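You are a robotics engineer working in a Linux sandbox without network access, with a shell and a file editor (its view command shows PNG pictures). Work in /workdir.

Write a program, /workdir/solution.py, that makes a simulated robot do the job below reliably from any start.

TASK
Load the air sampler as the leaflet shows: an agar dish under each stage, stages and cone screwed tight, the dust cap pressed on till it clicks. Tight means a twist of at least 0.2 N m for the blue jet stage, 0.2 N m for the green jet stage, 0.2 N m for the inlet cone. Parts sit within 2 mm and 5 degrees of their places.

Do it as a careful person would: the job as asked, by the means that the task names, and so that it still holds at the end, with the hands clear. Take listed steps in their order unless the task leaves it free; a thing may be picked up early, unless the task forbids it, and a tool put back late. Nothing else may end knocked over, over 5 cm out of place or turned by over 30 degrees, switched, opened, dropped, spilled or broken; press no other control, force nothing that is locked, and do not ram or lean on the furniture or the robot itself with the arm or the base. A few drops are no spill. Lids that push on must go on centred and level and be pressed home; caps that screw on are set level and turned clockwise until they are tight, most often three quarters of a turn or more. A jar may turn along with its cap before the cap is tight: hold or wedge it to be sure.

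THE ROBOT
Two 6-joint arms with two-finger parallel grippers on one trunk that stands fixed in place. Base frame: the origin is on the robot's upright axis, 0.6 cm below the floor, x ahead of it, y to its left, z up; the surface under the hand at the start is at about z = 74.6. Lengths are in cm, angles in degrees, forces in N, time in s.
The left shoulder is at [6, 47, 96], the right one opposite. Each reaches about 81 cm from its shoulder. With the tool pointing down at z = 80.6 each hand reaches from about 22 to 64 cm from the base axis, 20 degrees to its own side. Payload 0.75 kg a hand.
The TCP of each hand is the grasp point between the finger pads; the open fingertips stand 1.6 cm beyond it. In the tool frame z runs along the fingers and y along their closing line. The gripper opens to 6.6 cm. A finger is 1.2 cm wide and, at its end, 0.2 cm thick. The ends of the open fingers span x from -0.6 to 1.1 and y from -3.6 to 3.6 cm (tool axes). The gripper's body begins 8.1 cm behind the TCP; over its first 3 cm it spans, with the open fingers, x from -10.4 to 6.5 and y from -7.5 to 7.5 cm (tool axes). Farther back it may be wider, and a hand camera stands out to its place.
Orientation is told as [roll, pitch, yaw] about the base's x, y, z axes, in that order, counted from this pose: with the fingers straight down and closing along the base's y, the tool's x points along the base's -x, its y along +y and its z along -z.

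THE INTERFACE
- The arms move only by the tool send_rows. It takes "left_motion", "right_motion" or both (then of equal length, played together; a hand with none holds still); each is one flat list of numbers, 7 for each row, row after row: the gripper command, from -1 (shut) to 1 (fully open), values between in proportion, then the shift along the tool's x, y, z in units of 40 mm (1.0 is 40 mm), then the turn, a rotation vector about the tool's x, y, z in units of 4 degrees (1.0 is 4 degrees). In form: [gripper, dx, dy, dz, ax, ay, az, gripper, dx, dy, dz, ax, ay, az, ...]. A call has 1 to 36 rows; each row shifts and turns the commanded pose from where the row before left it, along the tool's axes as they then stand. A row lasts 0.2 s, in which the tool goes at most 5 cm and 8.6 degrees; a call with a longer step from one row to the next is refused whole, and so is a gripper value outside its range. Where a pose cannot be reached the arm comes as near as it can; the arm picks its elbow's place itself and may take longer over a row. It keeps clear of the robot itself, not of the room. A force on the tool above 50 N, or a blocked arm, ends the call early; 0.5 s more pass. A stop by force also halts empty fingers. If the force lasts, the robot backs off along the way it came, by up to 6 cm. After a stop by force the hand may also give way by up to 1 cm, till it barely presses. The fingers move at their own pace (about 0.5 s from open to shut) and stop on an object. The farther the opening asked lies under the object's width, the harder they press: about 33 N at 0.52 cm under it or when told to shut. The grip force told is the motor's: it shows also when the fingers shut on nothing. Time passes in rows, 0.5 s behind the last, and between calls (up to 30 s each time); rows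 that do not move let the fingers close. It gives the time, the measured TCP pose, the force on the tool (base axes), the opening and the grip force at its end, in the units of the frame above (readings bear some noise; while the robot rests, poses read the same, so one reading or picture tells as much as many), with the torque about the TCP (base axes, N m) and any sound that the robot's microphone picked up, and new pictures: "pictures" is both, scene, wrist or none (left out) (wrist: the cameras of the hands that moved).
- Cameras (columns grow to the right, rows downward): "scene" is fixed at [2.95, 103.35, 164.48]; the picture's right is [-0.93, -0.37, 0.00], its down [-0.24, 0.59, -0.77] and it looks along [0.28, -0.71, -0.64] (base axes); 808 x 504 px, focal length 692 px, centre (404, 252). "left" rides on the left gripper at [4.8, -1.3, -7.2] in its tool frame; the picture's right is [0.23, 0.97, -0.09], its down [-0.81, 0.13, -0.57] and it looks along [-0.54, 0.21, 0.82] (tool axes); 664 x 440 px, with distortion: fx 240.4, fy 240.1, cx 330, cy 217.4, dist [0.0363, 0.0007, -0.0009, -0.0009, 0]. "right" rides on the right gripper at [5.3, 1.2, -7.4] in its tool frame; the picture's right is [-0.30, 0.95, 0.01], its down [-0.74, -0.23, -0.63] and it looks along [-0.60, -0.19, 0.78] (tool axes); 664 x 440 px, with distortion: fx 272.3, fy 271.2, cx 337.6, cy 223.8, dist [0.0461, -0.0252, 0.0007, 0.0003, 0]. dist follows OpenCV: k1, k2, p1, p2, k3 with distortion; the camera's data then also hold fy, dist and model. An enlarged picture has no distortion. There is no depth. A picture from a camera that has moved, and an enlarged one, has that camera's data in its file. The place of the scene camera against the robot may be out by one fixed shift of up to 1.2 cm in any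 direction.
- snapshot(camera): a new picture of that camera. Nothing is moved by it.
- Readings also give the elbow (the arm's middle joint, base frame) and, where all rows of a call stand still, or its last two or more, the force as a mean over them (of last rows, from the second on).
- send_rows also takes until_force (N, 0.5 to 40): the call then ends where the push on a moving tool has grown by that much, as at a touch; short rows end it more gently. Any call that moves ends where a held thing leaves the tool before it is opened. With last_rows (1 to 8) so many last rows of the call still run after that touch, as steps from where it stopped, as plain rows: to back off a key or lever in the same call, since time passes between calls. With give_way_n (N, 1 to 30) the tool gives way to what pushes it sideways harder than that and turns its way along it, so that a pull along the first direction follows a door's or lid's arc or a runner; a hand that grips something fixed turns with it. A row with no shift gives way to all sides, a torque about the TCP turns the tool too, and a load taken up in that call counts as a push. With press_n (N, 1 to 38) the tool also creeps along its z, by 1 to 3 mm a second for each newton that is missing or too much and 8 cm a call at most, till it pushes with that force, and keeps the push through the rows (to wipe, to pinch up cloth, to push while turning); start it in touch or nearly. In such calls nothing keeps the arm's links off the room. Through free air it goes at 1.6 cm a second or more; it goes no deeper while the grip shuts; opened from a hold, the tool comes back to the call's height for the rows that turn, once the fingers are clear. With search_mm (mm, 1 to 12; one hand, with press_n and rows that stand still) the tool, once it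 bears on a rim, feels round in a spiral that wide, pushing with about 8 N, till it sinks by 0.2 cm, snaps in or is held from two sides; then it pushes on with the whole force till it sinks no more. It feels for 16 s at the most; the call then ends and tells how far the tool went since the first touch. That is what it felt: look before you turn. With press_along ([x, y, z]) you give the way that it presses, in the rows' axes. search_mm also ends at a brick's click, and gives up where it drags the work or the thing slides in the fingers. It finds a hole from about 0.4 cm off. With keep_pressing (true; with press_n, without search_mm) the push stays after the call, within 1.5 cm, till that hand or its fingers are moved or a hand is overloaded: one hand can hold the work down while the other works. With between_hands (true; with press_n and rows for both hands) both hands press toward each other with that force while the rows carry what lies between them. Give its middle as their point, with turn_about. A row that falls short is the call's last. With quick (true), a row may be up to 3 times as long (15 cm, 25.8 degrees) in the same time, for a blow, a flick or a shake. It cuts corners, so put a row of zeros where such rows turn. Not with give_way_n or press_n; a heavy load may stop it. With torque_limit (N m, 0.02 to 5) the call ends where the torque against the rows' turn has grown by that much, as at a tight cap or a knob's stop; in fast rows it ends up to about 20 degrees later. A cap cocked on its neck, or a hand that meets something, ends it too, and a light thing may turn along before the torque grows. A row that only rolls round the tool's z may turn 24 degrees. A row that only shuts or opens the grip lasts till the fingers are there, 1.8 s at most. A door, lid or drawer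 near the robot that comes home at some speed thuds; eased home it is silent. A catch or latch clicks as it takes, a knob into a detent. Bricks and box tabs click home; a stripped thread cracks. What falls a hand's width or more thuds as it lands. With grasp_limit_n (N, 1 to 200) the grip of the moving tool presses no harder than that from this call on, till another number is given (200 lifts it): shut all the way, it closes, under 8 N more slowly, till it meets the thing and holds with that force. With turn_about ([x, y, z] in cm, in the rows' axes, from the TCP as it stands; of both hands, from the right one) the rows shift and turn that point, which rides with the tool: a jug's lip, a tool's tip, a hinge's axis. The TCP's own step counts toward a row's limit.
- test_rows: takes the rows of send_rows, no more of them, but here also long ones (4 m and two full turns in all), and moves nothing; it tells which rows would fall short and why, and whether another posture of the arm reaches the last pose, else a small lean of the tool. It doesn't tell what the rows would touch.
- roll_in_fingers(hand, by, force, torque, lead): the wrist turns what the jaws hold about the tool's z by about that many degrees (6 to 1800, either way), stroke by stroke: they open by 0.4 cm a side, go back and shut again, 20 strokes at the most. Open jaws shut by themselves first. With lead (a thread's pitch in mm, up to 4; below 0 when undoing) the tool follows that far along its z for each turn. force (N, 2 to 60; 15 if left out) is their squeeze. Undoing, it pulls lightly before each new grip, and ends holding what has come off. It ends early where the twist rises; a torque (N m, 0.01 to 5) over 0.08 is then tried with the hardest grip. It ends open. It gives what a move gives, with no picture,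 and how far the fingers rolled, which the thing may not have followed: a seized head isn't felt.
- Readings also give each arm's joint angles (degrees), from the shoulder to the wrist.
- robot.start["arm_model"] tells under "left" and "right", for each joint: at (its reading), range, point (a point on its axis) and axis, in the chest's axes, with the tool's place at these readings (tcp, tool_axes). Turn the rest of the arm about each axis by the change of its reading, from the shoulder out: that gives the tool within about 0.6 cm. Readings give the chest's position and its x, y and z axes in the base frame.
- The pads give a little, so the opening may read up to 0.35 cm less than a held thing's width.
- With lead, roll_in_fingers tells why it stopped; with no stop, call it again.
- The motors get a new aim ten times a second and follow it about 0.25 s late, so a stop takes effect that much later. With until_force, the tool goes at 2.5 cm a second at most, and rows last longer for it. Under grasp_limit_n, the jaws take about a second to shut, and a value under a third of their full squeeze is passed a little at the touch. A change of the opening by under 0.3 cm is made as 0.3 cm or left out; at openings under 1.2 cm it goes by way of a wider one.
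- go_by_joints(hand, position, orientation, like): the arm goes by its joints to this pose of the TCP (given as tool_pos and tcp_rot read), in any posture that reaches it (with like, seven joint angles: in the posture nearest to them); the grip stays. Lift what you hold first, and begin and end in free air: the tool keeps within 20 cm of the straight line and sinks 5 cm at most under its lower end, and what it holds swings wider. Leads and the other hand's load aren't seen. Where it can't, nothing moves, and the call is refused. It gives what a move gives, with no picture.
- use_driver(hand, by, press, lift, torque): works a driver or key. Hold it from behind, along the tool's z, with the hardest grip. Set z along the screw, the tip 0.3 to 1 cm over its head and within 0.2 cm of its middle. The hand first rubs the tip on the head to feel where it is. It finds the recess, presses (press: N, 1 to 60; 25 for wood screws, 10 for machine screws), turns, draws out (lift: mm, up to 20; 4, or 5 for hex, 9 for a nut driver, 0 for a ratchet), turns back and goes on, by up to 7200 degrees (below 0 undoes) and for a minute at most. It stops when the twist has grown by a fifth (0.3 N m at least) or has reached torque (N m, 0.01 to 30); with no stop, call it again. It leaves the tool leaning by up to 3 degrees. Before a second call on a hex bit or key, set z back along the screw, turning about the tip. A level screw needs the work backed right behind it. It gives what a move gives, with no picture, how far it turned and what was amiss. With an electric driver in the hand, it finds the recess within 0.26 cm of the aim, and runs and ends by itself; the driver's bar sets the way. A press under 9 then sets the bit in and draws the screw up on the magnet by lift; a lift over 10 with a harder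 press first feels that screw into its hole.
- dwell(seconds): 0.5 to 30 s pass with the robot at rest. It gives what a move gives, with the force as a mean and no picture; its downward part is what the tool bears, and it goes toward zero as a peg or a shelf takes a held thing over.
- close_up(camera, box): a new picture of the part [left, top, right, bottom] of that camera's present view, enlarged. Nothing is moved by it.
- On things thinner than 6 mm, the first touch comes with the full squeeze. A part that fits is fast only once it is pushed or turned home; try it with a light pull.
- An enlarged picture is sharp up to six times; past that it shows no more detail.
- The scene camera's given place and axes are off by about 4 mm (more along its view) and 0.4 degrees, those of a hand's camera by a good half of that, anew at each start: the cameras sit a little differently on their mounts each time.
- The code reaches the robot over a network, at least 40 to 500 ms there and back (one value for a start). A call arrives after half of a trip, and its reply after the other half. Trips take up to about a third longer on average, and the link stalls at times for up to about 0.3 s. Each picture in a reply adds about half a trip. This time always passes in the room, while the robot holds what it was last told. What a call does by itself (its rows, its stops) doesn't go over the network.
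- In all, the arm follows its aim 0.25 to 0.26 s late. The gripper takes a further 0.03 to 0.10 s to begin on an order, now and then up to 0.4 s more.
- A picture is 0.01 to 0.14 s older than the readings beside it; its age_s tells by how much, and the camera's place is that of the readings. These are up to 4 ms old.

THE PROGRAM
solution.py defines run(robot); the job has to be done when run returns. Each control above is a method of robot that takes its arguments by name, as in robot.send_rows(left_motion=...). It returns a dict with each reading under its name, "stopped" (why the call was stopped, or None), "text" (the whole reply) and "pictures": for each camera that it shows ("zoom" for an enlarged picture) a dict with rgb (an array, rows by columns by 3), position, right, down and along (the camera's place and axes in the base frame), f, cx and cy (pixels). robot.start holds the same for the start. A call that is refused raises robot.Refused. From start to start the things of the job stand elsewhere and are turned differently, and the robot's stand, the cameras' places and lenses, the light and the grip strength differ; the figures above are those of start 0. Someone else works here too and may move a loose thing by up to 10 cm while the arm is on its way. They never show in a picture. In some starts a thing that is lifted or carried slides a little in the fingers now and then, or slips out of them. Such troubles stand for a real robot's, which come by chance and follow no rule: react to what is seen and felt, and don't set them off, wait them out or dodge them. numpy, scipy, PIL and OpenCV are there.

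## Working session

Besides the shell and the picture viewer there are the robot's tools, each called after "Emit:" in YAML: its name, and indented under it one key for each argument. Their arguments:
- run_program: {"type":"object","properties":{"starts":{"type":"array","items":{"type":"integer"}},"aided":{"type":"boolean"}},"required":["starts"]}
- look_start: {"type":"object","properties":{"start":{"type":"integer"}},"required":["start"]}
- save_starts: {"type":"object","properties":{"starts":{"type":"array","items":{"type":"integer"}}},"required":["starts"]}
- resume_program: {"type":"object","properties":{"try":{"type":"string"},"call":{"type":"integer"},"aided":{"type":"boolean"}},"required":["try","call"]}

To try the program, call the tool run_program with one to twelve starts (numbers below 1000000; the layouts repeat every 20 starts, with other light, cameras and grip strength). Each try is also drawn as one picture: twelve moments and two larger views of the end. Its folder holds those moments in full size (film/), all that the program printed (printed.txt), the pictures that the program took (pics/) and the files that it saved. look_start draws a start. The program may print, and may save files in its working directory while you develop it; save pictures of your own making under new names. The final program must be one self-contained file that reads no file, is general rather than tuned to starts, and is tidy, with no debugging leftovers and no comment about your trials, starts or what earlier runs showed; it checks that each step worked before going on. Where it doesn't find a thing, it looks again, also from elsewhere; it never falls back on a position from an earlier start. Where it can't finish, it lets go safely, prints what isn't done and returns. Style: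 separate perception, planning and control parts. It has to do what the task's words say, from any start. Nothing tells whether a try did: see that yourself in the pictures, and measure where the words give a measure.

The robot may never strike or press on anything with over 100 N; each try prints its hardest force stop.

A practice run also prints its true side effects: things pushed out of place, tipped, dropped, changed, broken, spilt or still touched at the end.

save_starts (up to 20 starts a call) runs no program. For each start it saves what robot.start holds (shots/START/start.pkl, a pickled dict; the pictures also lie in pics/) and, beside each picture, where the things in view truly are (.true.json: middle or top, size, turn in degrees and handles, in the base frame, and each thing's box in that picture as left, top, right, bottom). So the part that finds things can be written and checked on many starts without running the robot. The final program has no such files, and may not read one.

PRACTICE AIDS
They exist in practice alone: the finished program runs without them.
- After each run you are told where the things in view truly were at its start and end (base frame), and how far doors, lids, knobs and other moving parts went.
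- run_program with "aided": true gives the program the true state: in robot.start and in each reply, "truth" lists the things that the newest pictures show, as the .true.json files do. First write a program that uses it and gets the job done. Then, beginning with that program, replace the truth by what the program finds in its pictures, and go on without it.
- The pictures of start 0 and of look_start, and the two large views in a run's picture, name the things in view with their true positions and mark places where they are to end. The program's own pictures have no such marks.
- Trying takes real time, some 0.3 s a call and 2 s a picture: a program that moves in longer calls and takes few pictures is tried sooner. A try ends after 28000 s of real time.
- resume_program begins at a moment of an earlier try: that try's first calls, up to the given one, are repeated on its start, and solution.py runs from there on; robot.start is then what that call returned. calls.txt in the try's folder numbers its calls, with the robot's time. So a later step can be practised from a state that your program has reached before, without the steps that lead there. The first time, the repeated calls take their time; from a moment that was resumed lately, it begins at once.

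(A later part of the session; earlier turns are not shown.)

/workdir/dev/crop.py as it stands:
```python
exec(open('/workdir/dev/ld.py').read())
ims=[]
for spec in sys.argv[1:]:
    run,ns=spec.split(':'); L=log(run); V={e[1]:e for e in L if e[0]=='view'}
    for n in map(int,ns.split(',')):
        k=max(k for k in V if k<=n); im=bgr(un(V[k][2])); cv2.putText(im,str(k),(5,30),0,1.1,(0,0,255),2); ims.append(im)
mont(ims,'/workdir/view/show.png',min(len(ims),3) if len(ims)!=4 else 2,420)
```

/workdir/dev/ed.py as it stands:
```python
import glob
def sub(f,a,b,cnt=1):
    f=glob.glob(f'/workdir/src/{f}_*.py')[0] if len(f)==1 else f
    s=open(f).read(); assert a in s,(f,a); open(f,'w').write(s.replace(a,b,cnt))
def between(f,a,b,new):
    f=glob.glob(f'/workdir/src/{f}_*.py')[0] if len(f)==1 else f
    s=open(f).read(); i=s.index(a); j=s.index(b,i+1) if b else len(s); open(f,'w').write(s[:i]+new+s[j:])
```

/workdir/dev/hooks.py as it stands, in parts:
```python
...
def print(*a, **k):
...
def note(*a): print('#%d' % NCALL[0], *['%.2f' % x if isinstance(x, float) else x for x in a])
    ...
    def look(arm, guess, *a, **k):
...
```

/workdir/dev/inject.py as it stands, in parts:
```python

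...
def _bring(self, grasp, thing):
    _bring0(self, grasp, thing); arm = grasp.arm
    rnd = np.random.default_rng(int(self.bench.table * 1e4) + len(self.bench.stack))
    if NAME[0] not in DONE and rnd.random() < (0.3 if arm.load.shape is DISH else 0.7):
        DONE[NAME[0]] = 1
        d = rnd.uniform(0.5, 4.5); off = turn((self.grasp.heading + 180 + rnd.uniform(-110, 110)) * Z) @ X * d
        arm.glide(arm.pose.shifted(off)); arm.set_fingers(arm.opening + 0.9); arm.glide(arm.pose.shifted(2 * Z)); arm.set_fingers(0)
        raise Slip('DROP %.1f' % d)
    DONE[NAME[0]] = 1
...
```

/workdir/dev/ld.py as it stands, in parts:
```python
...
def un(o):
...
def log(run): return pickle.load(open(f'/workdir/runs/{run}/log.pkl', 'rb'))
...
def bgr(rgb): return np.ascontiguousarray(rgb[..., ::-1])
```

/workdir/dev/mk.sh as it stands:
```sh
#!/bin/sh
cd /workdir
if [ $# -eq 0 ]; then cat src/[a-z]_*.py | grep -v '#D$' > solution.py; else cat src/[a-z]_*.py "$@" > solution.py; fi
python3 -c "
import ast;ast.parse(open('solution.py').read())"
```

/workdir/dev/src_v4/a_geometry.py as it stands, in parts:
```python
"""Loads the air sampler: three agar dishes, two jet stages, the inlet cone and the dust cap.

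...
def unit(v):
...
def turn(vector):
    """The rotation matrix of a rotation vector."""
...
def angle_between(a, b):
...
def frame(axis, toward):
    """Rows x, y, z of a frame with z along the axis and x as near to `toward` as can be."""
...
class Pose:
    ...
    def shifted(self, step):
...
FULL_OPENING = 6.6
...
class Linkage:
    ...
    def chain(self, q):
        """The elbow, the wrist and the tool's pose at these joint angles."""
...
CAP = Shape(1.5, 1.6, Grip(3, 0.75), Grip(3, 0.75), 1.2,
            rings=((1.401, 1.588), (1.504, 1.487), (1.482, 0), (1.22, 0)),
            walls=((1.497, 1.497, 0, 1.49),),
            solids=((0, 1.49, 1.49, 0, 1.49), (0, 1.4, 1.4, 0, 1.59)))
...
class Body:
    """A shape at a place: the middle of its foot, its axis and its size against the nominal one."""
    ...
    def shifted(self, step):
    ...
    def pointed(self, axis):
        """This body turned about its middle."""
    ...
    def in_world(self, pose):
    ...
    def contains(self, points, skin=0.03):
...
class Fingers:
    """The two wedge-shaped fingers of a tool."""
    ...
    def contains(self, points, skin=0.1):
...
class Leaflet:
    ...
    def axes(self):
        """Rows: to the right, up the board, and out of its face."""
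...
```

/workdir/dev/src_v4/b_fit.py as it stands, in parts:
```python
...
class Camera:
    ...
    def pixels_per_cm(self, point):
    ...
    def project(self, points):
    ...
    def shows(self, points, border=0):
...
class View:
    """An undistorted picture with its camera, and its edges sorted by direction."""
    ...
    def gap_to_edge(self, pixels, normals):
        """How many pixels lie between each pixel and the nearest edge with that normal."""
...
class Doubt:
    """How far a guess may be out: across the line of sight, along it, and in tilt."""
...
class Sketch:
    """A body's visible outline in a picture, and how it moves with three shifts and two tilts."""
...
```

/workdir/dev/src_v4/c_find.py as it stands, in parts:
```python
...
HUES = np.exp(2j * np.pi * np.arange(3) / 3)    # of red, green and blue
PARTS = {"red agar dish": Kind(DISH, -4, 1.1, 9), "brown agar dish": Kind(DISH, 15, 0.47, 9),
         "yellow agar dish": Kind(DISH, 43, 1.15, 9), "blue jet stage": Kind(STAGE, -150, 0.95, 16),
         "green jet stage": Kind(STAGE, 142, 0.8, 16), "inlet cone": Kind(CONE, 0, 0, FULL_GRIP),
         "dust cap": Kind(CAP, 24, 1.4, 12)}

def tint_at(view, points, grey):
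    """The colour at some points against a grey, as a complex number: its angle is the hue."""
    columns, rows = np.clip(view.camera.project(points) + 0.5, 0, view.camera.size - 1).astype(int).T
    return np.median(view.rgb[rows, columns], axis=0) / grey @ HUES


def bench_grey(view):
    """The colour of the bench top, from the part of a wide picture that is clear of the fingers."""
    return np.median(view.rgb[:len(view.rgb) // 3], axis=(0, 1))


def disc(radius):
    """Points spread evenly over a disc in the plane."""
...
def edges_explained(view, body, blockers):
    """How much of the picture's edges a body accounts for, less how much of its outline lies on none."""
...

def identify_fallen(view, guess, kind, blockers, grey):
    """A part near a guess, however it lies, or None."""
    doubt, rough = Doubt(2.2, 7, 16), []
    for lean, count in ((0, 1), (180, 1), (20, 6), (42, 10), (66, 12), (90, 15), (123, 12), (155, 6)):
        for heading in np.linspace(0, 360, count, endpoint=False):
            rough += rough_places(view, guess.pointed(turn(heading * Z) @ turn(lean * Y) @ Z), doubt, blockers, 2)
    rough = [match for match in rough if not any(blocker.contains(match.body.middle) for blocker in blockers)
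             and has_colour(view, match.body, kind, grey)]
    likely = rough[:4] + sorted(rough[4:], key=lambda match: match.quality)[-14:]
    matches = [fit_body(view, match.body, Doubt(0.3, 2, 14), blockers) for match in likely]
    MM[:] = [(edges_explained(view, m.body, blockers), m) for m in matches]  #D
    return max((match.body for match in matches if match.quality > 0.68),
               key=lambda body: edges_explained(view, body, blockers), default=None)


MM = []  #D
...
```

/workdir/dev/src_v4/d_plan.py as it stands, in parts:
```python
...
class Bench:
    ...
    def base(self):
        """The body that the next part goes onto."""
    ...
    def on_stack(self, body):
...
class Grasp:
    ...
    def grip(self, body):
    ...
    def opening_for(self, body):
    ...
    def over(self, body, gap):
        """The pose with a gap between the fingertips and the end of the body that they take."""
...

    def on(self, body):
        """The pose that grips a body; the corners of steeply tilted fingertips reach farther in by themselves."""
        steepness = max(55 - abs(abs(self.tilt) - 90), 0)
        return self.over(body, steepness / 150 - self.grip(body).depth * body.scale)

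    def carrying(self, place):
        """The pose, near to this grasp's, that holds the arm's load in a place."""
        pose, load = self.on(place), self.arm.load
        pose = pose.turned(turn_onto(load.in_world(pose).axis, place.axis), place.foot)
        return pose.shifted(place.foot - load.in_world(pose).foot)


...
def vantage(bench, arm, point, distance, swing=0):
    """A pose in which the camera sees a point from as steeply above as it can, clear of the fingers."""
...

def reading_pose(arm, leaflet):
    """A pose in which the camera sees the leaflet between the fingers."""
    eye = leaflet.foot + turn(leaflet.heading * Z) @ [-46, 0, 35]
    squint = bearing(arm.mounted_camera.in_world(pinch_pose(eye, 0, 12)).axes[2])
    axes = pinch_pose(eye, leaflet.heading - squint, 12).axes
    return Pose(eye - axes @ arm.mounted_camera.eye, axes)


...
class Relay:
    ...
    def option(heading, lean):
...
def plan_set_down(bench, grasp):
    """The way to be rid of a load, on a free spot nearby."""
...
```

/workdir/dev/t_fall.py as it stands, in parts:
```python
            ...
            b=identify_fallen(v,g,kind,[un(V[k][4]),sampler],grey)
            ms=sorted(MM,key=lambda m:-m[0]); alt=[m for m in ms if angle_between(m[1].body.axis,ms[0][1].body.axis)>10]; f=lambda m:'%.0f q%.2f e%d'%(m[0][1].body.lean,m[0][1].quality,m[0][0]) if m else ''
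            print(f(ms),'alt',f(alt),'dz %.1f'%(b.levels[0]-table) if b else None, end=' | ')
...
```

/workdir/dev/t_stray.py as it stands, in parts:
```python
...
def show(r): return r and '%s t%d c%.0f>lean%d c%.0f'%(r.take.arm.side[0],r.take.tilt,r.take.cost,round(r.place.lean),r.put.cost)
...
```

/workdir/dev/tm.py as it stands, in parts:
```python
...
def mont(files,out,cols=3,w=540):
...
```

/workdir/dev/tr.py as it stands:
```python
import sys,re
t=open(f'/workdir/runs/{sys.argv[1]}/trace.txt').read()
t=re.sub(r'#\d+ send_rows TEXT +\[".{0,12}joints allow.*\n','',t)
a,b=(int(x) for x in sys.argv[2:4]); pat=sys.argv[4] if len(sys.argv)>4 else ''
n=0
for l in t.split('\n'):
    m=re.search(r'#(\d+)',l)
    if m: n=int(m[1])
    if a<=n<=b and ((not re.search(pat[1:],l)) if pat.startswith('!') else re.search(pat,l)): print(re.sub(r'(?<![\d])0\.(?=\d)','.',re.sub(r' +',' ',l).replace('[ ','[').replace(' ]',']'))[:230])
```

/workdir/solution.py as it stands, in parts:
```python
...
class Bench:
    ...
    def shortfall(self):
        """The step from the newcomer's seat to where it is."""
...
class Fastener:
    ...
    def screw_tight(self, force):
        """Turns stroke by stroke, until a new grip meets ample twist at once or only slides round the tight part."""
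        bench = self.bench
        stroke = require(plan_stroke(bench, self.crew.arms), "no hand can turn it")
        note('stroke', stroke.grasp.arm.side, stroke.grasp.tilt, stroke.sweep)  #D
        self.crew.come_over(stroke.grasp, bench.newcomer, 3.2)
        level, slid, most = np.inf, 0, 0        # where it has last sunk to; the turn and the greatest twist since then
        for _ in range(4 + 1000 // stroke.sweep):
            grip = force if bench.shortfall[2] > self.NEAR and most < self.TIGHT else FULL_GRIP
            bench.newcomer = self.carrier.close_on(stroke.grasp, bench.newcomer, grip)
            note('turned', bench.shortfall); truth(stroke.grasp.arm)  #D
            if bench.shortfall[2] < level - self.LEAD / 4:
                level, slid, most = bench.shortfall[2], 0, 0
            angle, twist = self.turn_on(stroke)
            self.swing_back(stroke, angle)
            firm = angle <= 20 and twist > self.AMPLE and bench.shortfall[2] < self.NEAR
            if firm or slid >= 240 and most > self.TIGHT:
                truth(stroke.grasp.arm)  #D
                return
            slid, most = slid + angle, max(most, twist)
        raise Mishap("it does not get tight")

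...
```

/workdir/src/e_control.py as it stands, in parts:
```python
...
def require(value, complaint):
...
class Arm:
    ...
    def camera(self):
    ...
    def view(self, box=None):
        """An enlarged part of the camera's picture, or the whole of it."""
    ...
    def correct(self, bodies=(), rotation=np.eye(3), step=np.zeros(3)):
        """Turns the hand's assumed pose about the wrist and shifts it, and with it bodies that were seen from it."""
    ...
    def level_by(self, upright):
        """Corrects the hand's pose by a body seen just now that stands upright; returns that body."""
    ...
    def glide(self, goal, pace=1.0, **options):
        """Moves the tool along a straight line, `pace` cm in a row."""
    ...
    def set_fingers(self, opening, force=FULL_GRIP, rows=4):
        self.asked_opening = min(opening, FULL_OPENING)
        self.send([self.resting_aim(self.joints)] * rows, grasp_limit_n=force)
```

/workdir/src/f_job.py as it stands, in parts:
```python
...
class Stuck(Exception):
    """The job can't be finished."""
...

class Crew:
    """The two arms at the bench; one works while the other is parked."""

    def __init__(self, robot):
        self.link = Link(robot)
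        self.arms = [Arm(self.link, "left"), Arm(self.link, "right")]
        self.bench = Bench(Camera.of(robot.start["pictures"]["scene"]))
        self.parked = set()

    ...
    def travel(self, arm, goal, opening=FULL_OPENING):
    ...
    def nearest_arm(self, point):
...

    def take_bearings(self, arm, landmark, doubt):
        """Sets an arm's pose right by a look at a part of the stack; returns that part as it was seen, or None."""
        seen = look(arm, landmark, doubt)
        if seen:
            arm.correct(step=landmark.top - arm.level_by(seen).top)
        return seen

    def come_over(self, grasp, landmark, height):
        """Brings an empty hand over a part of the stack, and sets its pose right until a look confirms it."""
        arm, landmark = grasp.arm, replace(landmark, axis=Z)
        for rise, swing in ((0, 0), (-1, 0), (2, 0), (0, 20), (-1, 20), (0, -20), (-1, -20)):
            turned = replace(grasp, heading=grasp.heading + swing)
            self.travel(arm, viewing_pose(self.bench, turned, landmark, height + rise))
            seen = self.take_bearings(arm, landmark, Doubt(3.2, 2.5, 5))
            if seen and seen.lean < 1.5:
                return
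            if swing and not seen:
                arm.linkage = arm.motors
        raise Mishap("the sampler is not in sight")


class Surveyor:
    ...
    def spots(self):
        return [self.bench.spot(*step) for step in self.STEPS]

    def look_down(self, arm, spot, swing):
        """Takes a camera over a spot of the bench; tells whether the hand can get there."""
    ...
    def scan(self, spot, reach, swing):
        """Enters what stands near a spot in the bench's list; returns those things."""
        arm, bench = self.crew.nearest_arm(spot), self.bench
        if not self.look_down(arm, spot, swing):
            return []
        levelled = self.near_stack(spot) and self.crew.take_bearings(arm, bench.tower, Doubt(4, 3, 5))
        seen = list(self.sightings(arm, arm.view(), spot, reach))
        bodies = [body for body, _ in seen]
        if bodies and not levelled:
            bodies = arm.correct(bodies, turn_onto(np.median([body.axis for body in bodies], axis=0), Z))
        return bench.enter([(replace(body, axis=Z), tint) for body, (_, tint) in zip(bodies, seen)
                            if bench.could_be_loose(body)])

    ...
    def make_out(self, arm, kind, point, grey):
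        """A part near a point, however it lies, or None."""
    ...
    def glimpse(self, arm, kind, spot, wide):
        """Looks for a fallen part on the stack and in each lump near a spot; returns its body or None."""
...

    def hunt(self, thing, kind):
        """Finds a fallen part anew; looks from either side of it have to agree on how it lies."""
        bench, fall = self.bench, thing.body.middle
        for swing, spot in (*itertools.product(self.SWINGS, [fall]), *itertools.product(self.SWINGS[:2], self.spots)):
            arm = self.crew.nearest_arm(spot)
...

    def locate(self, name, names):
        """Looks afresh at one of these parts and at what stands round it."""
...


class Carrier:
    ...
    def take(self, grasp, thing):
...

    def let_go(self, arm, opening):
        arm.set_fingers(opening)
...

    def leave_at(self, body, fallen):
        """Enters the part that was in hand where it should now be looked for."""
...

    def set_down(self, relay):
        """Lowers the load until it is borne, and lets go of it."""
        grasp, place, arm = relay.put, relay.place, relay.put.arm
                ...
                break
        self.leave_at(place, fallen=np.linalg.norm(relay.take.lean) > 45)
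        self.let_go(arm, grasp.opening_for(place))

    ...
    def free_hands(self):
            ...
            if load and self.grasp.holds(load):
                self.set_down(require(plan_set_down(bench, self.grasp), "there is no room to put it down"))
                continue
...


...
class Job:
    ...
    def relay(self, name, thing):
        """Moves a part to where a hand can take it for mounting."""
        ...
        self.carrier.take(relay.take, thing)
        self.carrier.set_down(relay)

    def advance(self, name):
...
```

View /workdir/view/show.png

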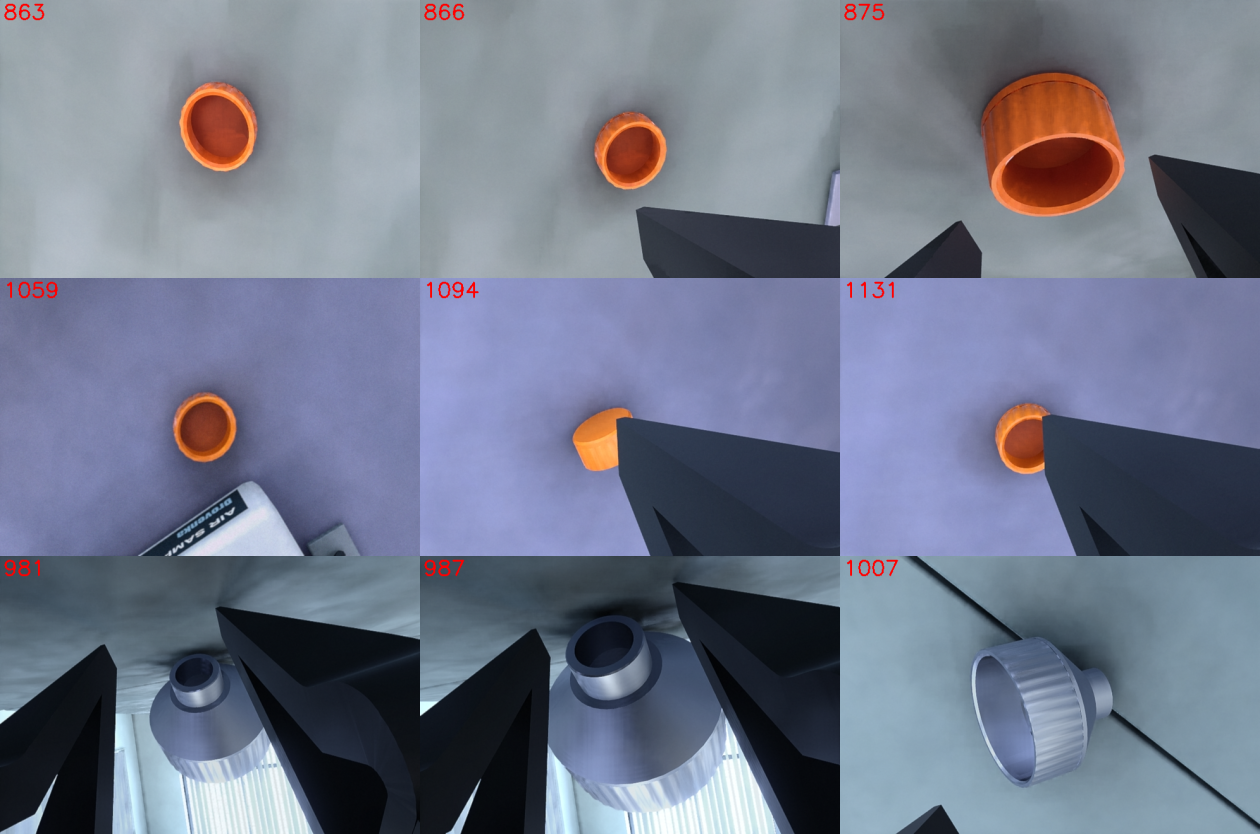

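```bash
cd /workdir && cat > dev/t_cap.py <<'E'
exec(open('/workdir/dev/ld.py').read())
for run,cases in (('027_start203',[(860,[40.5,-23.3,74.6]),(863,[40.5,-23.3,74.6]),(866,[40.5,-23.3,74.6]),(875,[40.5,-23.3,74.6])]),('027_start205',[(1059,[34.7,21,74.5]),(1128,[33.3,-12.3,74.6]),(1131,[33.8,-12.4,74.6]),(1088,[33.9,-11.4,75.5]),(1091,[33.9,-11.4,75.5]),(1094,[33.9,-11.4,75.5])])):
    L=log(run); V={e[1]:e for e in L if e[0]=='view'}; B=[e for e in L if e[0]=='bench'][0]; scale=B[5]
    for n,c in cases:
        k=max(k for k in V if k<=n); w=max(j for j in V if j<k and un(V[j][3]).focal[0]<330); grey=bench_grey(View(un(V[w][2]),un(V[w][3])))
        v=View(un(V[k][2]),un(V[k][3])); g=Body(CAP,np.array(c)-.8*Z,Z,scale)
        b=identify_fallen(v,g,PARTS['dust cap'],[un(V[k][4])],grey)
        ms=sorted(MM,key=lambda m:-m[0]); out=[]
        for m in ms:
            if all(angle_between(m[1].body.axis,o[1].body.axis)>10 for o in out): out.append(m)
        print(k,'px/cm %.0f'%v.camera.pixels_per_cm(g.middle),' | '.join('%.0f q%.2f e%d'%(m[1].body.lean,m[1].quality,m[0]) for m in out[:4]))
        if n==875:
            b=[m[1].body for m in ms if m[1].body.lean>170][0]
            for r in np.arange(1.14,1.56,.02):
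                bb=replace(b,shape=replace(CAP,rings=((r,0),),walls=())); s=Sketch(v.camera,bb,[],.1); print('%.2f:%.2f'%(r,np.mean(v.gap_to_edge(s.pixels,s.normals)<1.5)),end=' ')
            print()
E
python3 dev/t_cap.py; python3 dev/tr.py 027_start205 1094 1122 | cut -c1-150;  python3 dev/tr.py 027_start205 1190 1965 'RELAY' | cut -c1-100 | head -12
```

```text
860 px/cm 34 3 q0.88 e219 | 177 q0.86 e208 | 26 q0.76 e166 | 33 q0.83 e163
863 px/cm 35 178 q0.90 e219 | 3 q0.92 e208 | 157 q0.89 e194 | 18 q0.93 e180
866 px/cm 32 170 q0.87 e197 | 3 q0.91 e185 | 179 q0.90 e178 | 154 q0.89 e147
875 px/cm 64 177 q0.93 e274 | 3 q0.94 e246 | 89 q0.72 e116 | 145 q0.75 e95
1.14:0.15 1.16:0.38 1.18:0.50 1.20:0.60 1.22:0.63 1.24:0.43 1.26:0.16 1.28:0.16 1.30:0.17 1.32:0.15 1.34:0.25 1.36:0.49 1.38:0.53 1.40:0.33 1.42:0.18 1.44:0.23 1.46:0.55 1.48:0.77 1.50:0.82 1.52:0.66 1.54:0.48 1.56:0.36 
1059 px/cm 31 179 q0.97 e185 | 167 q0.96 e163 | 7 q0.86 e147 | 165 q0.75 e102
1128 px/cm 34 179 q0.96 e203 | 168 q0.86 e190 | 3 q0.91 e185 | 13 q0.91 e155
1131 px/cm 32 3 q0.96 e122 | 170 q0.89 e119 | 179 q0.92 e114 | 156 q0.89 e69
1088 px/cm 31 90 q0.82 e125 | 92 q0.67 e97 | 171 q0.54 e39 | 164 q0.52 e39
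1091 px/cm 33 31 q0.48 e61 | 155 q0.56 e61 | 4 q0.56 e55 | 18 q0.45 e53
1094 px/cm 32 90 q0.87 e91 | 141 q0.70 e51 | 152 q0.60 e46 | 36 q0.55 e40
#1094 HUNT [(array([33.94, -11.39, 75.52]), 90), (array([33.37, -11.24, 75.56]), 90), (array([34.39, -11.5 , 75.3]), 90)]
#1094 RELAY dust cap left 120 -113.31 [35.61 -6.54 75.07] 80.00 34.41
#1099 look CAP .89 [.11 1.09 -.19] [7.1 -2.9] 
#1102 look CAP .88 [.1 .15 -.03] [0. -.1] 
#1109 look CAP .86 [.07 -.05 .03] [.4 -.1] 
#1111 look CAP .86 [-.04 -.07 -.04] [-2.2 .5] 
#1112 down foot-ref [.02 -.08 .03] tilt [-14.75 -54.46] F [-1. 2. 5.] T [.07 0. -.1] w 2.91 9.5
#1113 down foot-ref [.12 -.11 .22] tilt [-14.67 -54.47] F [-2. 2. 4.] T [.06 -.1 0.] w 2.91 9.8
#1114 down foot-ref [.08 -.07 .23] tilt [-14.64 -54.44] F [-7. 7. 5.] T [.06 -.14 .08] w 2.91 9.9
#1115 down foot-ref [.1 0. .12] tilt [-14.36 -54.59] F [-5. 7. 5.] T [-.01 .19 -.13] w 2.91 9.8
#1116 down foot-ref [.06 -.12 .2] tilt [-14.55 -54.44] F [5. -4. 5.] T [.06 .15 -.26] w 2.91 9.8
#1117 down foot-ref [.08 -.2 .6] tilt [-14.62 -54.44] F [-8. 10. 10.] T [-.01 .12 -.09] w 2.91 9.7
#1198 RELAY dust cap right 54 -45.42 [35.55 -7.46 73.98] 15.00 11.55
#1253 RELAY dust cap right -126 152.53 [35.97 -7.88 75.09] 88.00 42.41
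#1288 RELAY dust cap right 54 -45.56 [35.55 -7.46 73.98] 15.00 12.16
#1325 RELAY dust cap right -126 212.37 [35.97 -7.88 75.09] 88.00 42.63
#1358 RELAY dust cap right 54 -46.68 [35.55 -7.46 73.98] 15.00 12.16
#1404 RELAY dust cap right -126 -87.61 [35.97 -7.88 75.09] 88.00 43.24
#1457 RELAY dust cap right 54 -45.94 [35.55 -7.46 73.98] 15.00 11.56
#1513 RELAY dust cap right -126 112.42 [35.97 -7.88 75.09] 88.00 43.14
#1548 RELAY dust cap right 54 -45.56 [35.55 -7.46 73.98] 15.00 12.19
#1584 RELAY dust cap right -126 212.59 [35.97 -7.88 75.09] 88.00 43.00
#1635 RELAY dust cap right 54 -45.48 [35.55 -7.46 73.98] 15.00 12.06
#1679 RELAY dust cap right 132 60.81 [35.97 -7.88 75.09] 88.00 38.86
```

```bash
cd /workdir && cat > dev/t_cap2.py <<'E'
exec(open('/workdir/dev/ld.py').read())
import re
ims=[]
def shade(view,body):
    facing=(view.camera.eye-body.middle)@body.axis>0
    end=body.top if facing else body.foot; sp=disc(1)[1:]; F=frame(body.axis,X)[:2]
    def lum(P): c,r=np.clip(view.camera.project(end+P@F)+.5,0,view.camera.size-1).astype(int).T; return view.rgb[r,c].astype(float).sum(1)
    return np.median(lum(.7*body.radius*sp))/np.median(lum(.87*body.radius*unit(sp))), facing, angle_between(view.camera.eye-end,body.axis if facing else -body.axis)
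for run,a,b in (('027_start205',1046,1520),('027_start203',850,870),('027_start200',731,760)):
    L=log(run); V={e[1]:e for e in L if e[0]=='view'}; scale=[e for e in L if e[0]=='bench'][0][5]
    for l in open(f'/workdir/runs/{run}/trace.txt'):
        m=re.match(r'#(\d+) HUNT (.*)',l)
        if not m or not a<int(m[1])<b: continue
        H=eval(m[2].replace('array','np.array'))
        if len(H)<3: continue
        ks=sorted(k for k in V if k<=int(m[1]))[-3:]
        for k,(c,lean) in list(zip(ks,H))[:2]:
            w=max(j for j in V if j<k and un(V[j][3]).focal[0]<330); grey=bench_grey(View(un(V[w][2]),un(V[w][3])))
            v=View(un(V[k][2]),un(V[k][3])); body=identify_fallen(v,Body(CAP,c-.8*Z,Z,scale),PARTS['dust cap'],[un(V[k][4])],grey)
            if not body: continue
            r,f,ang=shade(v,body); x,y=v.camera.project(body.middle); im=cv2.getRectSubPix(bgr(v.rgb),(150,150),(float(x),float(y)))
            cv2.putText(im,'%d L%d'%(k,body.lean),(2,12),0,.45,(0,0,0),1); cv2.putText(im,'%s %.2f a%d'%('top' if f else 'foot',r,ang),(2,145),0,.45,(0,0,0),1); ims.append(im)
mont(ims,'/workdir/view/show.png',8,150)
E
python3 dev/t_cap2.py
```

```text
(no output)
```

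View /workdir/view/show.png

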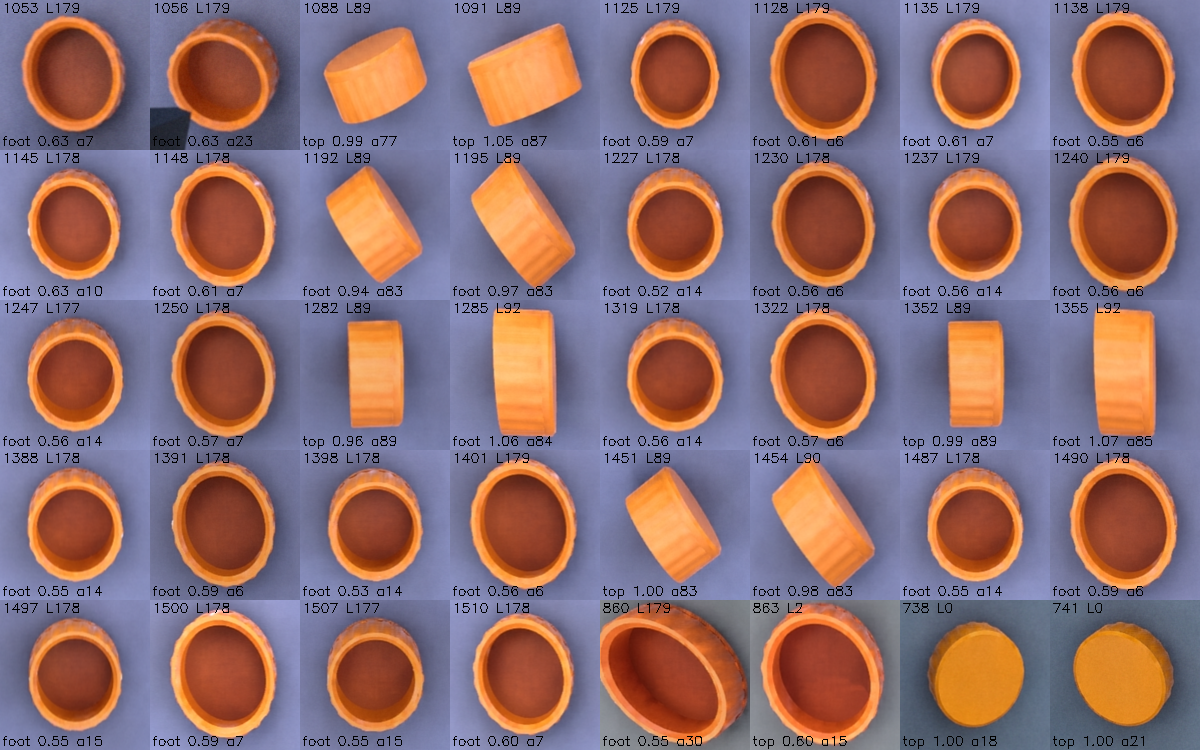

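```bash
cd /workdir && python3 - <<'E'
exec(open('/workdir/dev/ed.py').read())
between('c','def tint_at','def bench_grey','''def colour_at(view, points):
    columns, rows = np.clip(view.camera.project(points) + 0.5, 0, view.camera.size - 1).astype(int).T
    return np.median(view.rgb[rows, columns], axis=0)


def tint_at(view, points, grey):
    """The colour at some points against a grey, as a complex number: its angle is the hue."""
    return colour_at(view, points) / grey @ HUES


''')
sub('c','''def identify_fallen(''','''def right_way_round(view, cap):
    """A cap has nearly the same outline from both ends, but the open one is dark inside its rim."""
    top_in_sight = (view.camera.eye - cap.middle) @ cap.axis > 0
    end, spokes = cap.top if top_in_sight else cap.foot, disc(1)[1:] @ frame(cap.axis, X)[:2]
    inside, rim = (colour_at(view, end + cap.radius * steps).sum() for steps in (0.7 * spokes, 0.87 * unit(spokes)))
    return cap.pointed(-cap.axis) if (inside < 0.82 * rim) == top_in_sight else cap


def identify_fallen(''')
sub('c','''    return max((match.body for match in matches if match.quality > 0.68),
               key=lambda body: edges_explained(view, body, blockers), default=None)
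''','''    best = max((match.body for match in matches if match.quality > 0.68),
               key=lambda body: edges_explained(view, body, blockers), default=None)
    return right_way_round(view, best) if best and best.shape is CAP else best
''')
between('d','    def on(self, body):','    def carrying','''    def on(self, body):
        """The pose that grips a body. Steeply tilted fingertips go less far in from its end, and past its axis."""
        steepness = max(55 - abs(abs(self.tilt) - 90), 0)
        pose = self.over(body, steepness / 150 - self.grip(body).depth * body.scale)
        return pose.shifted(max(steepness - 15, 0) / 75 * pose.axes[:, 2])

''')
sub('d','''def reading_pose(''','''def side_views(bench, arm, body):
    """Up to four poses that give the camera a free sight of a body from different sides, aslant on one of its ends."""
    options, chosen = [], []
    for heading, swing in itertools.product(range(0, 360, 45), (0, 50, -50)):
        pose = vantage(bench, arm, body.middle + turn(heading * Z) @ [9, 0, 0], 24, swing)
        if pose:
            camera = arm.mounted_camera.in_world(pose)
            sight = np.linspace(camera.eye, body.middle, 60)
            hidden = Fingers(pose, FULL_OPENING).contains(sight, 1.3) | bench.sampler.contains(sight)
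            if camera.shows(body.middle, 55) and not hidden.any():
                options.append((unit(camera.eye - body.middle), pose))
    for side, pose in sorted(options, key=lambda option: abs(abs(option[0] @ body.axis) - 0.85)):
        if all(angle_between(side, other) > 18 for other, _ in chosen):
            chosen.append((side, pose))
    return [pose for _, pose in chosen[:4]]


def reading_pose(''')
between('f','    def hunt(','    def locate(','''    def confirm(self, arm, kind, body, grey):
        """Looks at a body from one side after another; returns it once two looks agree on how it lies."""
        looks = [body]
        for pose in side_views(self.bench, arm, body):
            self.crew.travel(arm, pose)
            seen = self.make_out(arm, kind, body.middle, grey)
            note('HUNT', body.middle, round(body.lean), seen and seen.middle, seen and seen.axis)  #D
            if seen and any(angle_between(seen.axis, other.axis) < 8 for other in looks if other):
                return seen
            looks.append(seen)
        return None

    def hunt(self, thing, kind):
        """Finds a fallen part anew: first where it fell, then all over the bench."""
        places = [*itertools.product(self.SWINGS[:2], [thing.body.middle]), *itertools.product(self.SWINGS, self.spots)]
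        while places:
            swing, spot = places.pop(0)
            arm = self.crew.nearest_arm(spot)
            wide = self.look_down(arm, spot, swing) and arm.view()
            body = wide and self.glimpse(arm, kind, spot, wide)
            if body:
                thing.body = body
                body = self.confirm(arm, kind, body, bench_grey(wide))
            if body:
                thing.fallen = body.lean > 9 or self.bench.on_stack(body)
                thing.body = body if thing.fallen else body.pointed(Z)
                return thing
        raise Stuck("a fallen part was not found again")

''')
sub('f','''        places = [*itertools.product(self.SWINGS[:2], [thing.body.middle]), *itertools.product(self.SWINGS, self.spots)]
        while places:
            swing, spot = places.pop(0)
''','''        nearby = itertools.product(self.SWINGS[:2], [thing.body.middle])
        for swing, spot in itertools.chain(nearby, itertools.product(self.SWINGS, self.spots)):
''')
sub('f','''    def set_down(self, relay):
        """Lowers the load until it is borne, and lets go of it."""''','''    def set_down(self, relay, doubtful):
        """Lowers the load until it is borne, and lets go of it; a doubtful one is later looked for like a fallen one."""''')
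sub('f',"fallen=np.linalg.norm(relay.take.lean) > 45)","fallen=doubtful)")
sub('f','"there is no room to put it down"))','"there is no room to put it down"), doubtful=True)')
sub('f',"        self.carrier.set_down(relay)\n","        self.carrier.set_down(relay, doubtful=thing.body.lean > 45)\n")
E
sed -i 's/rnd.random() < (0.3 if arm.load.shape is DISH else 0.7)/rnd.random() < (0.15 if arm.load.shape is DISH else 0.5 if arm.load.shape is STAGE else 0.8)/' dev/inject.py; sh dev/mk.sh dev/hooks.py dev/inject.py; python3 dev/tr.py 027_start202 175 260 'HUNT|RELAY|MOUNT|stage:|inspect|RESEAT|TRUTH' | sed 's/array//g' | cut -c1-170
```

```text
blue jet stage: it is not on its seat
#195 HUNT [(([48.54, -1.91, 82.52]), 22), (([48.8 , -1.97, 82.49]), 22), (([48.39, -1.85, 82.67]), 22)]
#195 RELAY blue jet stage right 12 46.96 [31.74 8.75 73.61] .00 6.12
#230 inspect [-.44 -1.37 .28] [.44 .02]
#231 TRUTH [([48.3, -2.5, 81.8], [81.2, 82.5], -37.0, 0)]
RESEAT
#256 inspect [-.07 -.02 -.04] [.48 .11]
#257 TRUTH [([48.7, -1.1, 81.5], [80.9, 82.2], -37.0, 0)]
```

Emit:
run_program:
  starts: [202,203,205,215]
  aided: true

```text
start 202: the program ran to its end; ended at 2784 s after 1427 calls; force stops 0; side effects: air cap on the floor; picture: runs/028_start202/film.png
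truly, at the start (base frame, cm): yellow agar dish middle [53.9, 23.2, 74.3], turned 62.0 degrees; red agar dish middle [33.3, -3.2, 74.3], turned 171.0 degrees; brown agar dish middle [34.1, -15.3, 74.3], turned 80.0 degrees; blue jet stage middle [73.1, -24.6, 75.5], turned 177.0 degrees; green jet stage middle [52.9, -26.3, 75.5], turned -23.0 degrees; inlet cone middle [58.9, -16.4, 76.4], turned -62.0 degrees; orange dust cap middle [46.4, 15.0, 74.5], turned -171.0 degrees
truly, at the end (base frame, cm): yellow agar dish middle [48.7, -1.1, 81.5], turned -10.0 degrees; brown agar dish middle [48.7, -1.1, 87.0], turned 175.0 degrees; blue jet stage middle [48.8, -1.1, 82.2], turned -134.0 degrees; green jet stage middle [48.8, -1.1, 84.9], turned 132.0 degrees; inlet cone middle [48.8, -1.1, 88.6], turned 139.0 degrees
#143 blue jet stage: DROP 1.0
#151 blue jet stage: it is not on its seat
#196 RESEAT
#627 brown agar dish: DROP 1.6
#723 inlet cone: DROP 1.0
#731 inlet cone: it is not on its seat
#1035 dust cap: DROP 1.9
#1424 Stopped: a fallen part was not found again.
#1427 Not done: dust cap.

start 203: the program ran to its end; ended at 1766 s after 1079 calls; force stops 0; side effects: none; picture: runs/028_start203/film.png
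truly, at the start (base frame, cm): brown agar dish middle [40.5, 14.9, 74.4], turned 84.0 degrees; yellow agar dish middle [48.5, 33.5, 74.4], turned -33.0 degrees; red agar dish middle [61.9, -14.9, 74.4], turned 29.0 degrees; blue jet stage middle [61.4, 5.2, 75.6], turned 69.0 degrees; green jet stage middle [42.6, -28.1, 75.6], turned -114.0 degrees; inlet cone middle [54.8, -24.8, 76.6], turned 58.0 degrees; orange dust cap middle [32.6, 0.1, 74.6], turned 121.0 degrees
truly, at the end (base frame, cm): red agar dish middle [47.3, -2.1, 87.8], turned 66.0 degrees; blue jet stage middle [47.3, -2.1, 82.7], turned -115.0 degrees; green jet stage middle [47.3, -2.1, 85.6], turned -156.0 degrees; inlet cone middle [47.3, -2.1, 89.5], turned -31.0 degrees; orange dust cap middle [47.3, -2.1, 92.0], turned 169.0 degrees
#283 yellow agar dish: DROP 2.0
#388 green jet stage: DROP 0.8
#571 red agar dish: DROP 0.6
#577 RESEAT
#622 inlet cone: DROP 0.9
#890 inlet cone: it does not get tight
#1079 The sampler is loaded.

start 205: the program ran to its end; ended at 2631 s after 1308 calls; force stops 0; side effects: air cap on the floor; picture: runs/028_start205/film.png
truly, at the start (base frame, cm): red agar dish middle [58.4, 7.7, 74.2], turned 68.0 degrees; yellow agar dish middle [54.9, 14.7, 74.2], turned 130.0 degrees; brown agar dish middle [38.3, 25.0, 74.2], turned 2.0 degrees; blue jet stage middle [40.2, -5.5, 75.3], turned -130.0 degrees; green jet stage middle [56.5, -22.7, 75.3], turned -7.0 degrees; inlet cone middle [33.1, 14.0, 76.2], turned 138.0 degrees; orange dust cap middle [45.0, 30.8, 74.3], turned -58.0 degrees
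truly, at the end (base frame, cm): blue jet stage middle [44.4, 14.2, 82.0], turned 58.0 degrees; green jet stage middle [44.4, 14.2, 84.8], turned -171.0 degrees; inlet cone middle [44.4, 14.2, 88.5], turned 15.0 degrees; orange dust cap middle [51.7, -418.3, 1.0], turned -85.0 degrees; crusted electrode middle [54.7, -82.3, 74.3], turned -77.0 degrees
#111 RESEAT
#164 blue jet stage: DROP 1.9
#564 brown agar dish: DROP 2.0
#658 inlet cone: DROP 0.8
#666 inlet cone: it is not on its seat
#708 RESEAT
#960 dust cap: DROP 0.6
#968 dust cap: it is not on its seat
#1305 Stopped: a fallen part was not found again.
#1308 Not done: dust cap.

start 215: the program ran to its end; ended at 1994 s after 894 calls; force stops 0; side effects: none; picture: runs/028_start215/film.png
truly, at the start (base frame, cm): red agar dish middle [48.4, 9.5, 75.5], turned -174.0 degrees; yellow agar dish middle [50.1, 24.9, 75.5], turned 167.0 degrees; brown agar dish middle [52.2, -17.7, 75.5], turned 92.0 degrees; blue jet stage middle [62.1, 4.5, 76.6], turned -85.0 degrees; green jet stage middle [33.5, -31.2, 76.6], turned -126.0 degrees; inlet cone middle [34.3, -4.8, 77.7], turned 14.0 degrees; orange dust cap middle [60.5, -18.3, 75.6], turned 51.0 degrees
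truly, at the end (base frame, cm): yellow agar dish middle [45.7, -6.9, 85.9], turned 61.0 degrees; blue jet stage middle [45.7, -7.0, 83.7], turned 136.0 degrees; green jet stage middle [45.7, -7.0, 86.6], turned 7.0 degrees; inlet cone middle [45.7, -7.0, 90.5], turned -72.0 degrees; orange dust cap middle [64.1, -21.5, 76.4], turned -162.0 degrees
#307 green jet stage: DROP 4.5
#533 inlet cone: DROP 2.0
#777 dust cap: DROP 4.4
#787 dust cap: there is no room to take it
#799 dust cap: there is no room to take it
#843 dust cap: there is no room to take it
#855 dust cap: there is no room to take it
#867 dust cap: there is no room to take it
#879 dust cap: there is no room to take it
#891 dust cap: there is no room to take it
#891 Stopped: trouble with the dust cap.
#894 Not done: dust cap.
```

```bash
cd /workdir; python3 dev/tr.py 028_start215 777 800 'HUNT' | cut -c1-170; python3 dev/tr.py 028_start215 0 100 'order'; python3 dev/tr.py 028_start203 622 1010 'twists|turned|stroke|cone:|inspect' | cut -c1-130 | head -30;  python3 dev/tr.py 028_start203 622 1010 'TRUTH' | sed 's/.*\], //' | tr '\n' ' '; python3 dev/crop.py 028_start215:783,787
```

```text
#787 HUNT [63.7 -21.4 76.35] 90 [63.81 -21.38 76.22] [-.32 .95 -0.]
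#799 HUNT [63.9 -21.61 76.6] 90 [63.84 -21.34 76.26] [-.32 .95 -0.]
#50 order ['re', 'bl', 'ye', 'gr', 'br', 'in', 'du'] sampler [45.39 -6.99 80.84] -5.16 leaflet [70.47 -4.47 74.72] things 7
#627 inspect [-.04 -.08 .2] [.28 .71]
#628 stroke right 24 90
#640 turned [-.05 -.06 .19]
# twists [3 2] dz .11 2.47 31.1
#649 turned [-.06 -.08 .15]
# twists [1 -1 -5 -2 -5 0 -3 0 5 -2 1 -1 -2 4 -7] dz .08 2.47 30.8
#671 turned [-.06 -.06 .1]
# twists [-2 0 0 -2 -3 -1 3 4 3 -4 2 9 1 8 -1 3 3 1] dz .11 2.47 31.2
#696 turned [-.04 -.07 .04]
# twists [1 -1 -9 4 7 7 6 -2 -3 5 3 3 5 1 -4 -1 1 2] dz .10 2.47 30.7
#722 turned [-.04 -.05 -.02]
# twists [3 1 3 -3 6 -1 -2 5 -1 1 -5 5 -2 -6 3 0 -1 4] dz .07 2.47 30.7
#748 turned [-.04 -.07 -.06]
# twists [-2 -3 2 13 -2 3 8 7 11 19 27 47 45 38 26 33 56] dz .17 2.43 30.7
#773 turned [-.06 -.07 -.1]
# twists [37 33 25 38 53] dz .07 2.45 30.7
#788 turned [-.03 -.06 -.09]
# twists [41 39 26 41 57] dz .07 2.45 31.0
#802 turned [-.03 -.06 -.08]
# twists [37 37 28 37 59] dz .08 2.45 30.6
#814 turned [-.05 -.04 -.09]
# twists [39 32 27 40 60] dz .09 2.45 31.0
#826 turned [-.05 -.06 -.08]
# twists [40 38 29 41 62] dz .07 2.45 31.2
#840 turned [-.06 -.08 -.1]
# twists [38 36 26 32 57] dz .09 2.45 31.6
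#852 turned [-.05 -.06 -.09]
# twists [40 37 24 45 54] dz .11 2.45 30.8
#867 turned [-.03 -.06 -.1]
# twists [43 37 26 37 55] dz .08 2.45 31.1
117.0, 0)] 114.0, 0)] 24.0, 0)] -67.0, 0)] -157.0, 0)] 113.0, 0)] 23.0, 0)] -31.0, 0)] -31.0, 0)] -31.0, 0)] -31.0, 0)] -31.0, 0)] -31.0, 0)] -31.0, 0)] -31.0, 0)] -31.0, 0)] -31.0, 0)] -31.0, 0)] -31.0, 0)] -31.0, 0)] -31.0, 0)] -31.0, 0)] -31.0, 0)] -31.0, 0)] -31.0, 0)] -31.0, 0)] 
```

View /workdir/view/show.png

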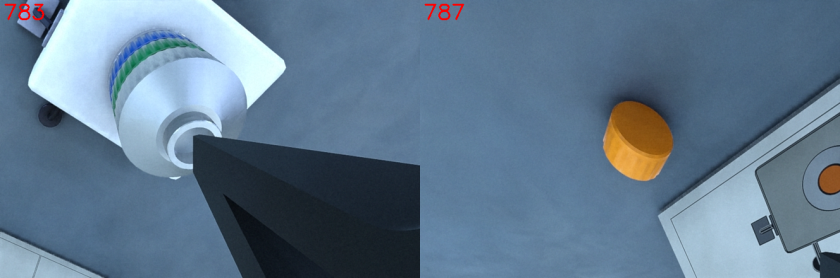

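```bash
cd /workdir && grep -l -i crack runs/*/trace.txt; python3 - <<'E'
exec(open('/workdir/dev/ed.py').read())
sub('f','''            firm = angle <= 20 and twist > self.AMPLE and bench.shortfall[2] < self.NEAR
            if firm or slid >= 240 and most > self.TIGHT:
''','''            firm = twist > self.AMPLE and angle <= (45 if most > self.AMPLE else 20)
            if firm and bench.shortfall[2] < self.NEAR or slid >= 240 and most > self.TIGHT:
''')
E
cat > dev/lint.py <<'E'
import ast,re,collections
s=open('/workdir/solution.py').read(); t=ast.parse(s)
for i,l in enumerate(s.split('\n'),1):
    if len(l)>120 or l.rstrip()!=l: print(i,len(l),l.strip())
words=collections.Counter(re.findall(r'\w+',s))
for n in ast.walk(t):
    names=[n.name] if isinstance(n,(ast.FunctionDef,ast.ClassDef)) else [n.id] if isinstance(n,ast.Name) and isinstance(n.ctx,ast.Store) else [n.attr] if isinstance(n,ast.Attribute) and isinstance(n.ctx,ast.Store) else []
    for x in names:
        if words[x]<2 and x!='run': print('unused',x)
    if isinstance(n,ast.FunctionDef):
        used={m.id for m in ast.walk(n) if isinstance(m,ast.Name) and isinstance(m.ctx,ast.Load)}
        for x in {a.arg for a in n.args.args}|{m.id for m in ast.walk(n) if isinstance(m,ast.Name) and isinstance(m.ctx,ast.Store)}:
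            if x not in used and x!='_': print('unused in',n.name,x)
print(len(s.split('\n')),'lines; triple blanks:',s.count('\n\n\n\n'))
E
sh dev/mk.sh; python3 dev/lint.py
```

```text
1559 122 STEPS = [(ahead, side * left) for ahead, left in ((-6, 14), (8, 26), (10, 4), (-20, 8), (-8, 42), (20, 30), (-22, 30))
1598 121 socket = arm.level_by(require(look(arm, socket, Doubt(3, 2.5, 4), least=0.5), "the sampler is not in sight"))
1785 121 """Lowers the load until it is borne, and lets go of it; a doubtful one is later looked for like a fallen one."""
1844 123 offset = (offset - 0.5 * (load.foot - bench.base.top - offset) - 4 * load.axis / max(load.lean, 4)) * [1, 1, 0]
1873 122 self.set_down(require(plan_set_down(bench, self.grasp), "there is no room to put it down"), doubtful=True)
unused in take_bearings self
unused in let_go self
2055 lines; triple blanks: 0
```

```bash
cd /workdir && python3 - <<'E'
exec(open('/workdir/dev/ed.py').read())
sub('f','''    STEPS = [(ahead, side * left) for ahead, left in ((-6, 14), (8, 26), (10, 4), (-20, 8), (-8, 42), (20, 30), (-22, 30))
             for side in (1, -1)]
    SWINGS = (0, 35, -35)
''','''    STEPS = ((-6, 14), (8, 26), (10, 4), (-20, 8), (-8, 42), (20, 30), (-22, 30))   # ahead, and to either side
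    SWINGS = (0, 35, -35)       # turns of the hand that bring into sight what the fingers hide
''')
sub('f',"return [self.bench.spot(*step) for step in self.STEPS]","return [self.bench.spot(ahead, side * aside) for ahead, aside in self.STEPS for side in (1, -1)]")
sub('f','''            socket = arm.level_by(require(look(arm, socket, Doubt(3, 2.5, 4), least=0.5), "the sampler is not in sight"))
''','''            seen = require(look(arm, socket, Doubt(3, 2.5, 4), least=0.5), "the sampler is not in sight")
            socket = arm.level_by(seen)
''')
sub('f','lets go of it; a doubtful one is later looked for like a fallen one.','lets go of it; a doubtful one then counts as fallen.')
sub('f','''            offset = (offset - 0.5 * (load.foot - bench.base.top - offset) - 4 * load.axis / max(load.lean, 4)) * [1, 1, 0]
''','''            miss = 0.5 * (load.foot - bench.base.top - offset) + 4 * load.axis / max(load.lean, 4)
            offset = offset - miss * [1, 1, 0]
''')
sub('f','''                self.set_down(require(plan_set_down(bench, self.grasp), "there is no room to put it down"), doubtful=True)
''','''                relay = require(plan_set_down(bench, self.grasp), "there is no room to put it down")
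                self.set_down(relay, doubtful=True)
''')
between('f','    def take_bearings(','    def come_over','')
sub('f','''class Crew:''','''def take_bearings(arm, landmark, doubt):
    """Sets an arm's pose right by a look at a part of the stack; returns that part as it was seen, or None."""
    seen = look(arm, landmark, doubt)
    if seen:
        arm.correct(step=landmark.top - arm.level_by(seen).top)
    return seen


class Crew:''')
sub('f','self.take_bearings(','take_bearings('); sub('f','self.crew.take_bearings(','take_bearings(')
between('f','    def let_go(','    def leave_at','')
sub('f','self.let_go(arm, ','arm.let_go(',9)
sub('f','''                return arm.let_go(self.grasp.opening_for(arm.load))
''','''                arm.let_go(self.grasp.opening_for(arm.load))
                return
''')
sub('e','''rows, grasp_limit_n=force)
''','''rows, grasp_limit_n=force)

    def let_go(self, opening):
        self.set_fingers(opening)
        self.load = None
        self.glide(self.pose.shifted(2 * Z), 0.6, free=False)
''')
E
sh dev/mk.sh; python3 dev/lint.py; sh dev/mk.sh dev/hooks.py; rm -rf dev/src_v4; cp -r src dev/src_v4; df -h /workdir | tail -1
```

```text
2059 lines; triple blanks: 0
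/dev/vda        252G  9.0G   73G  12% /
```

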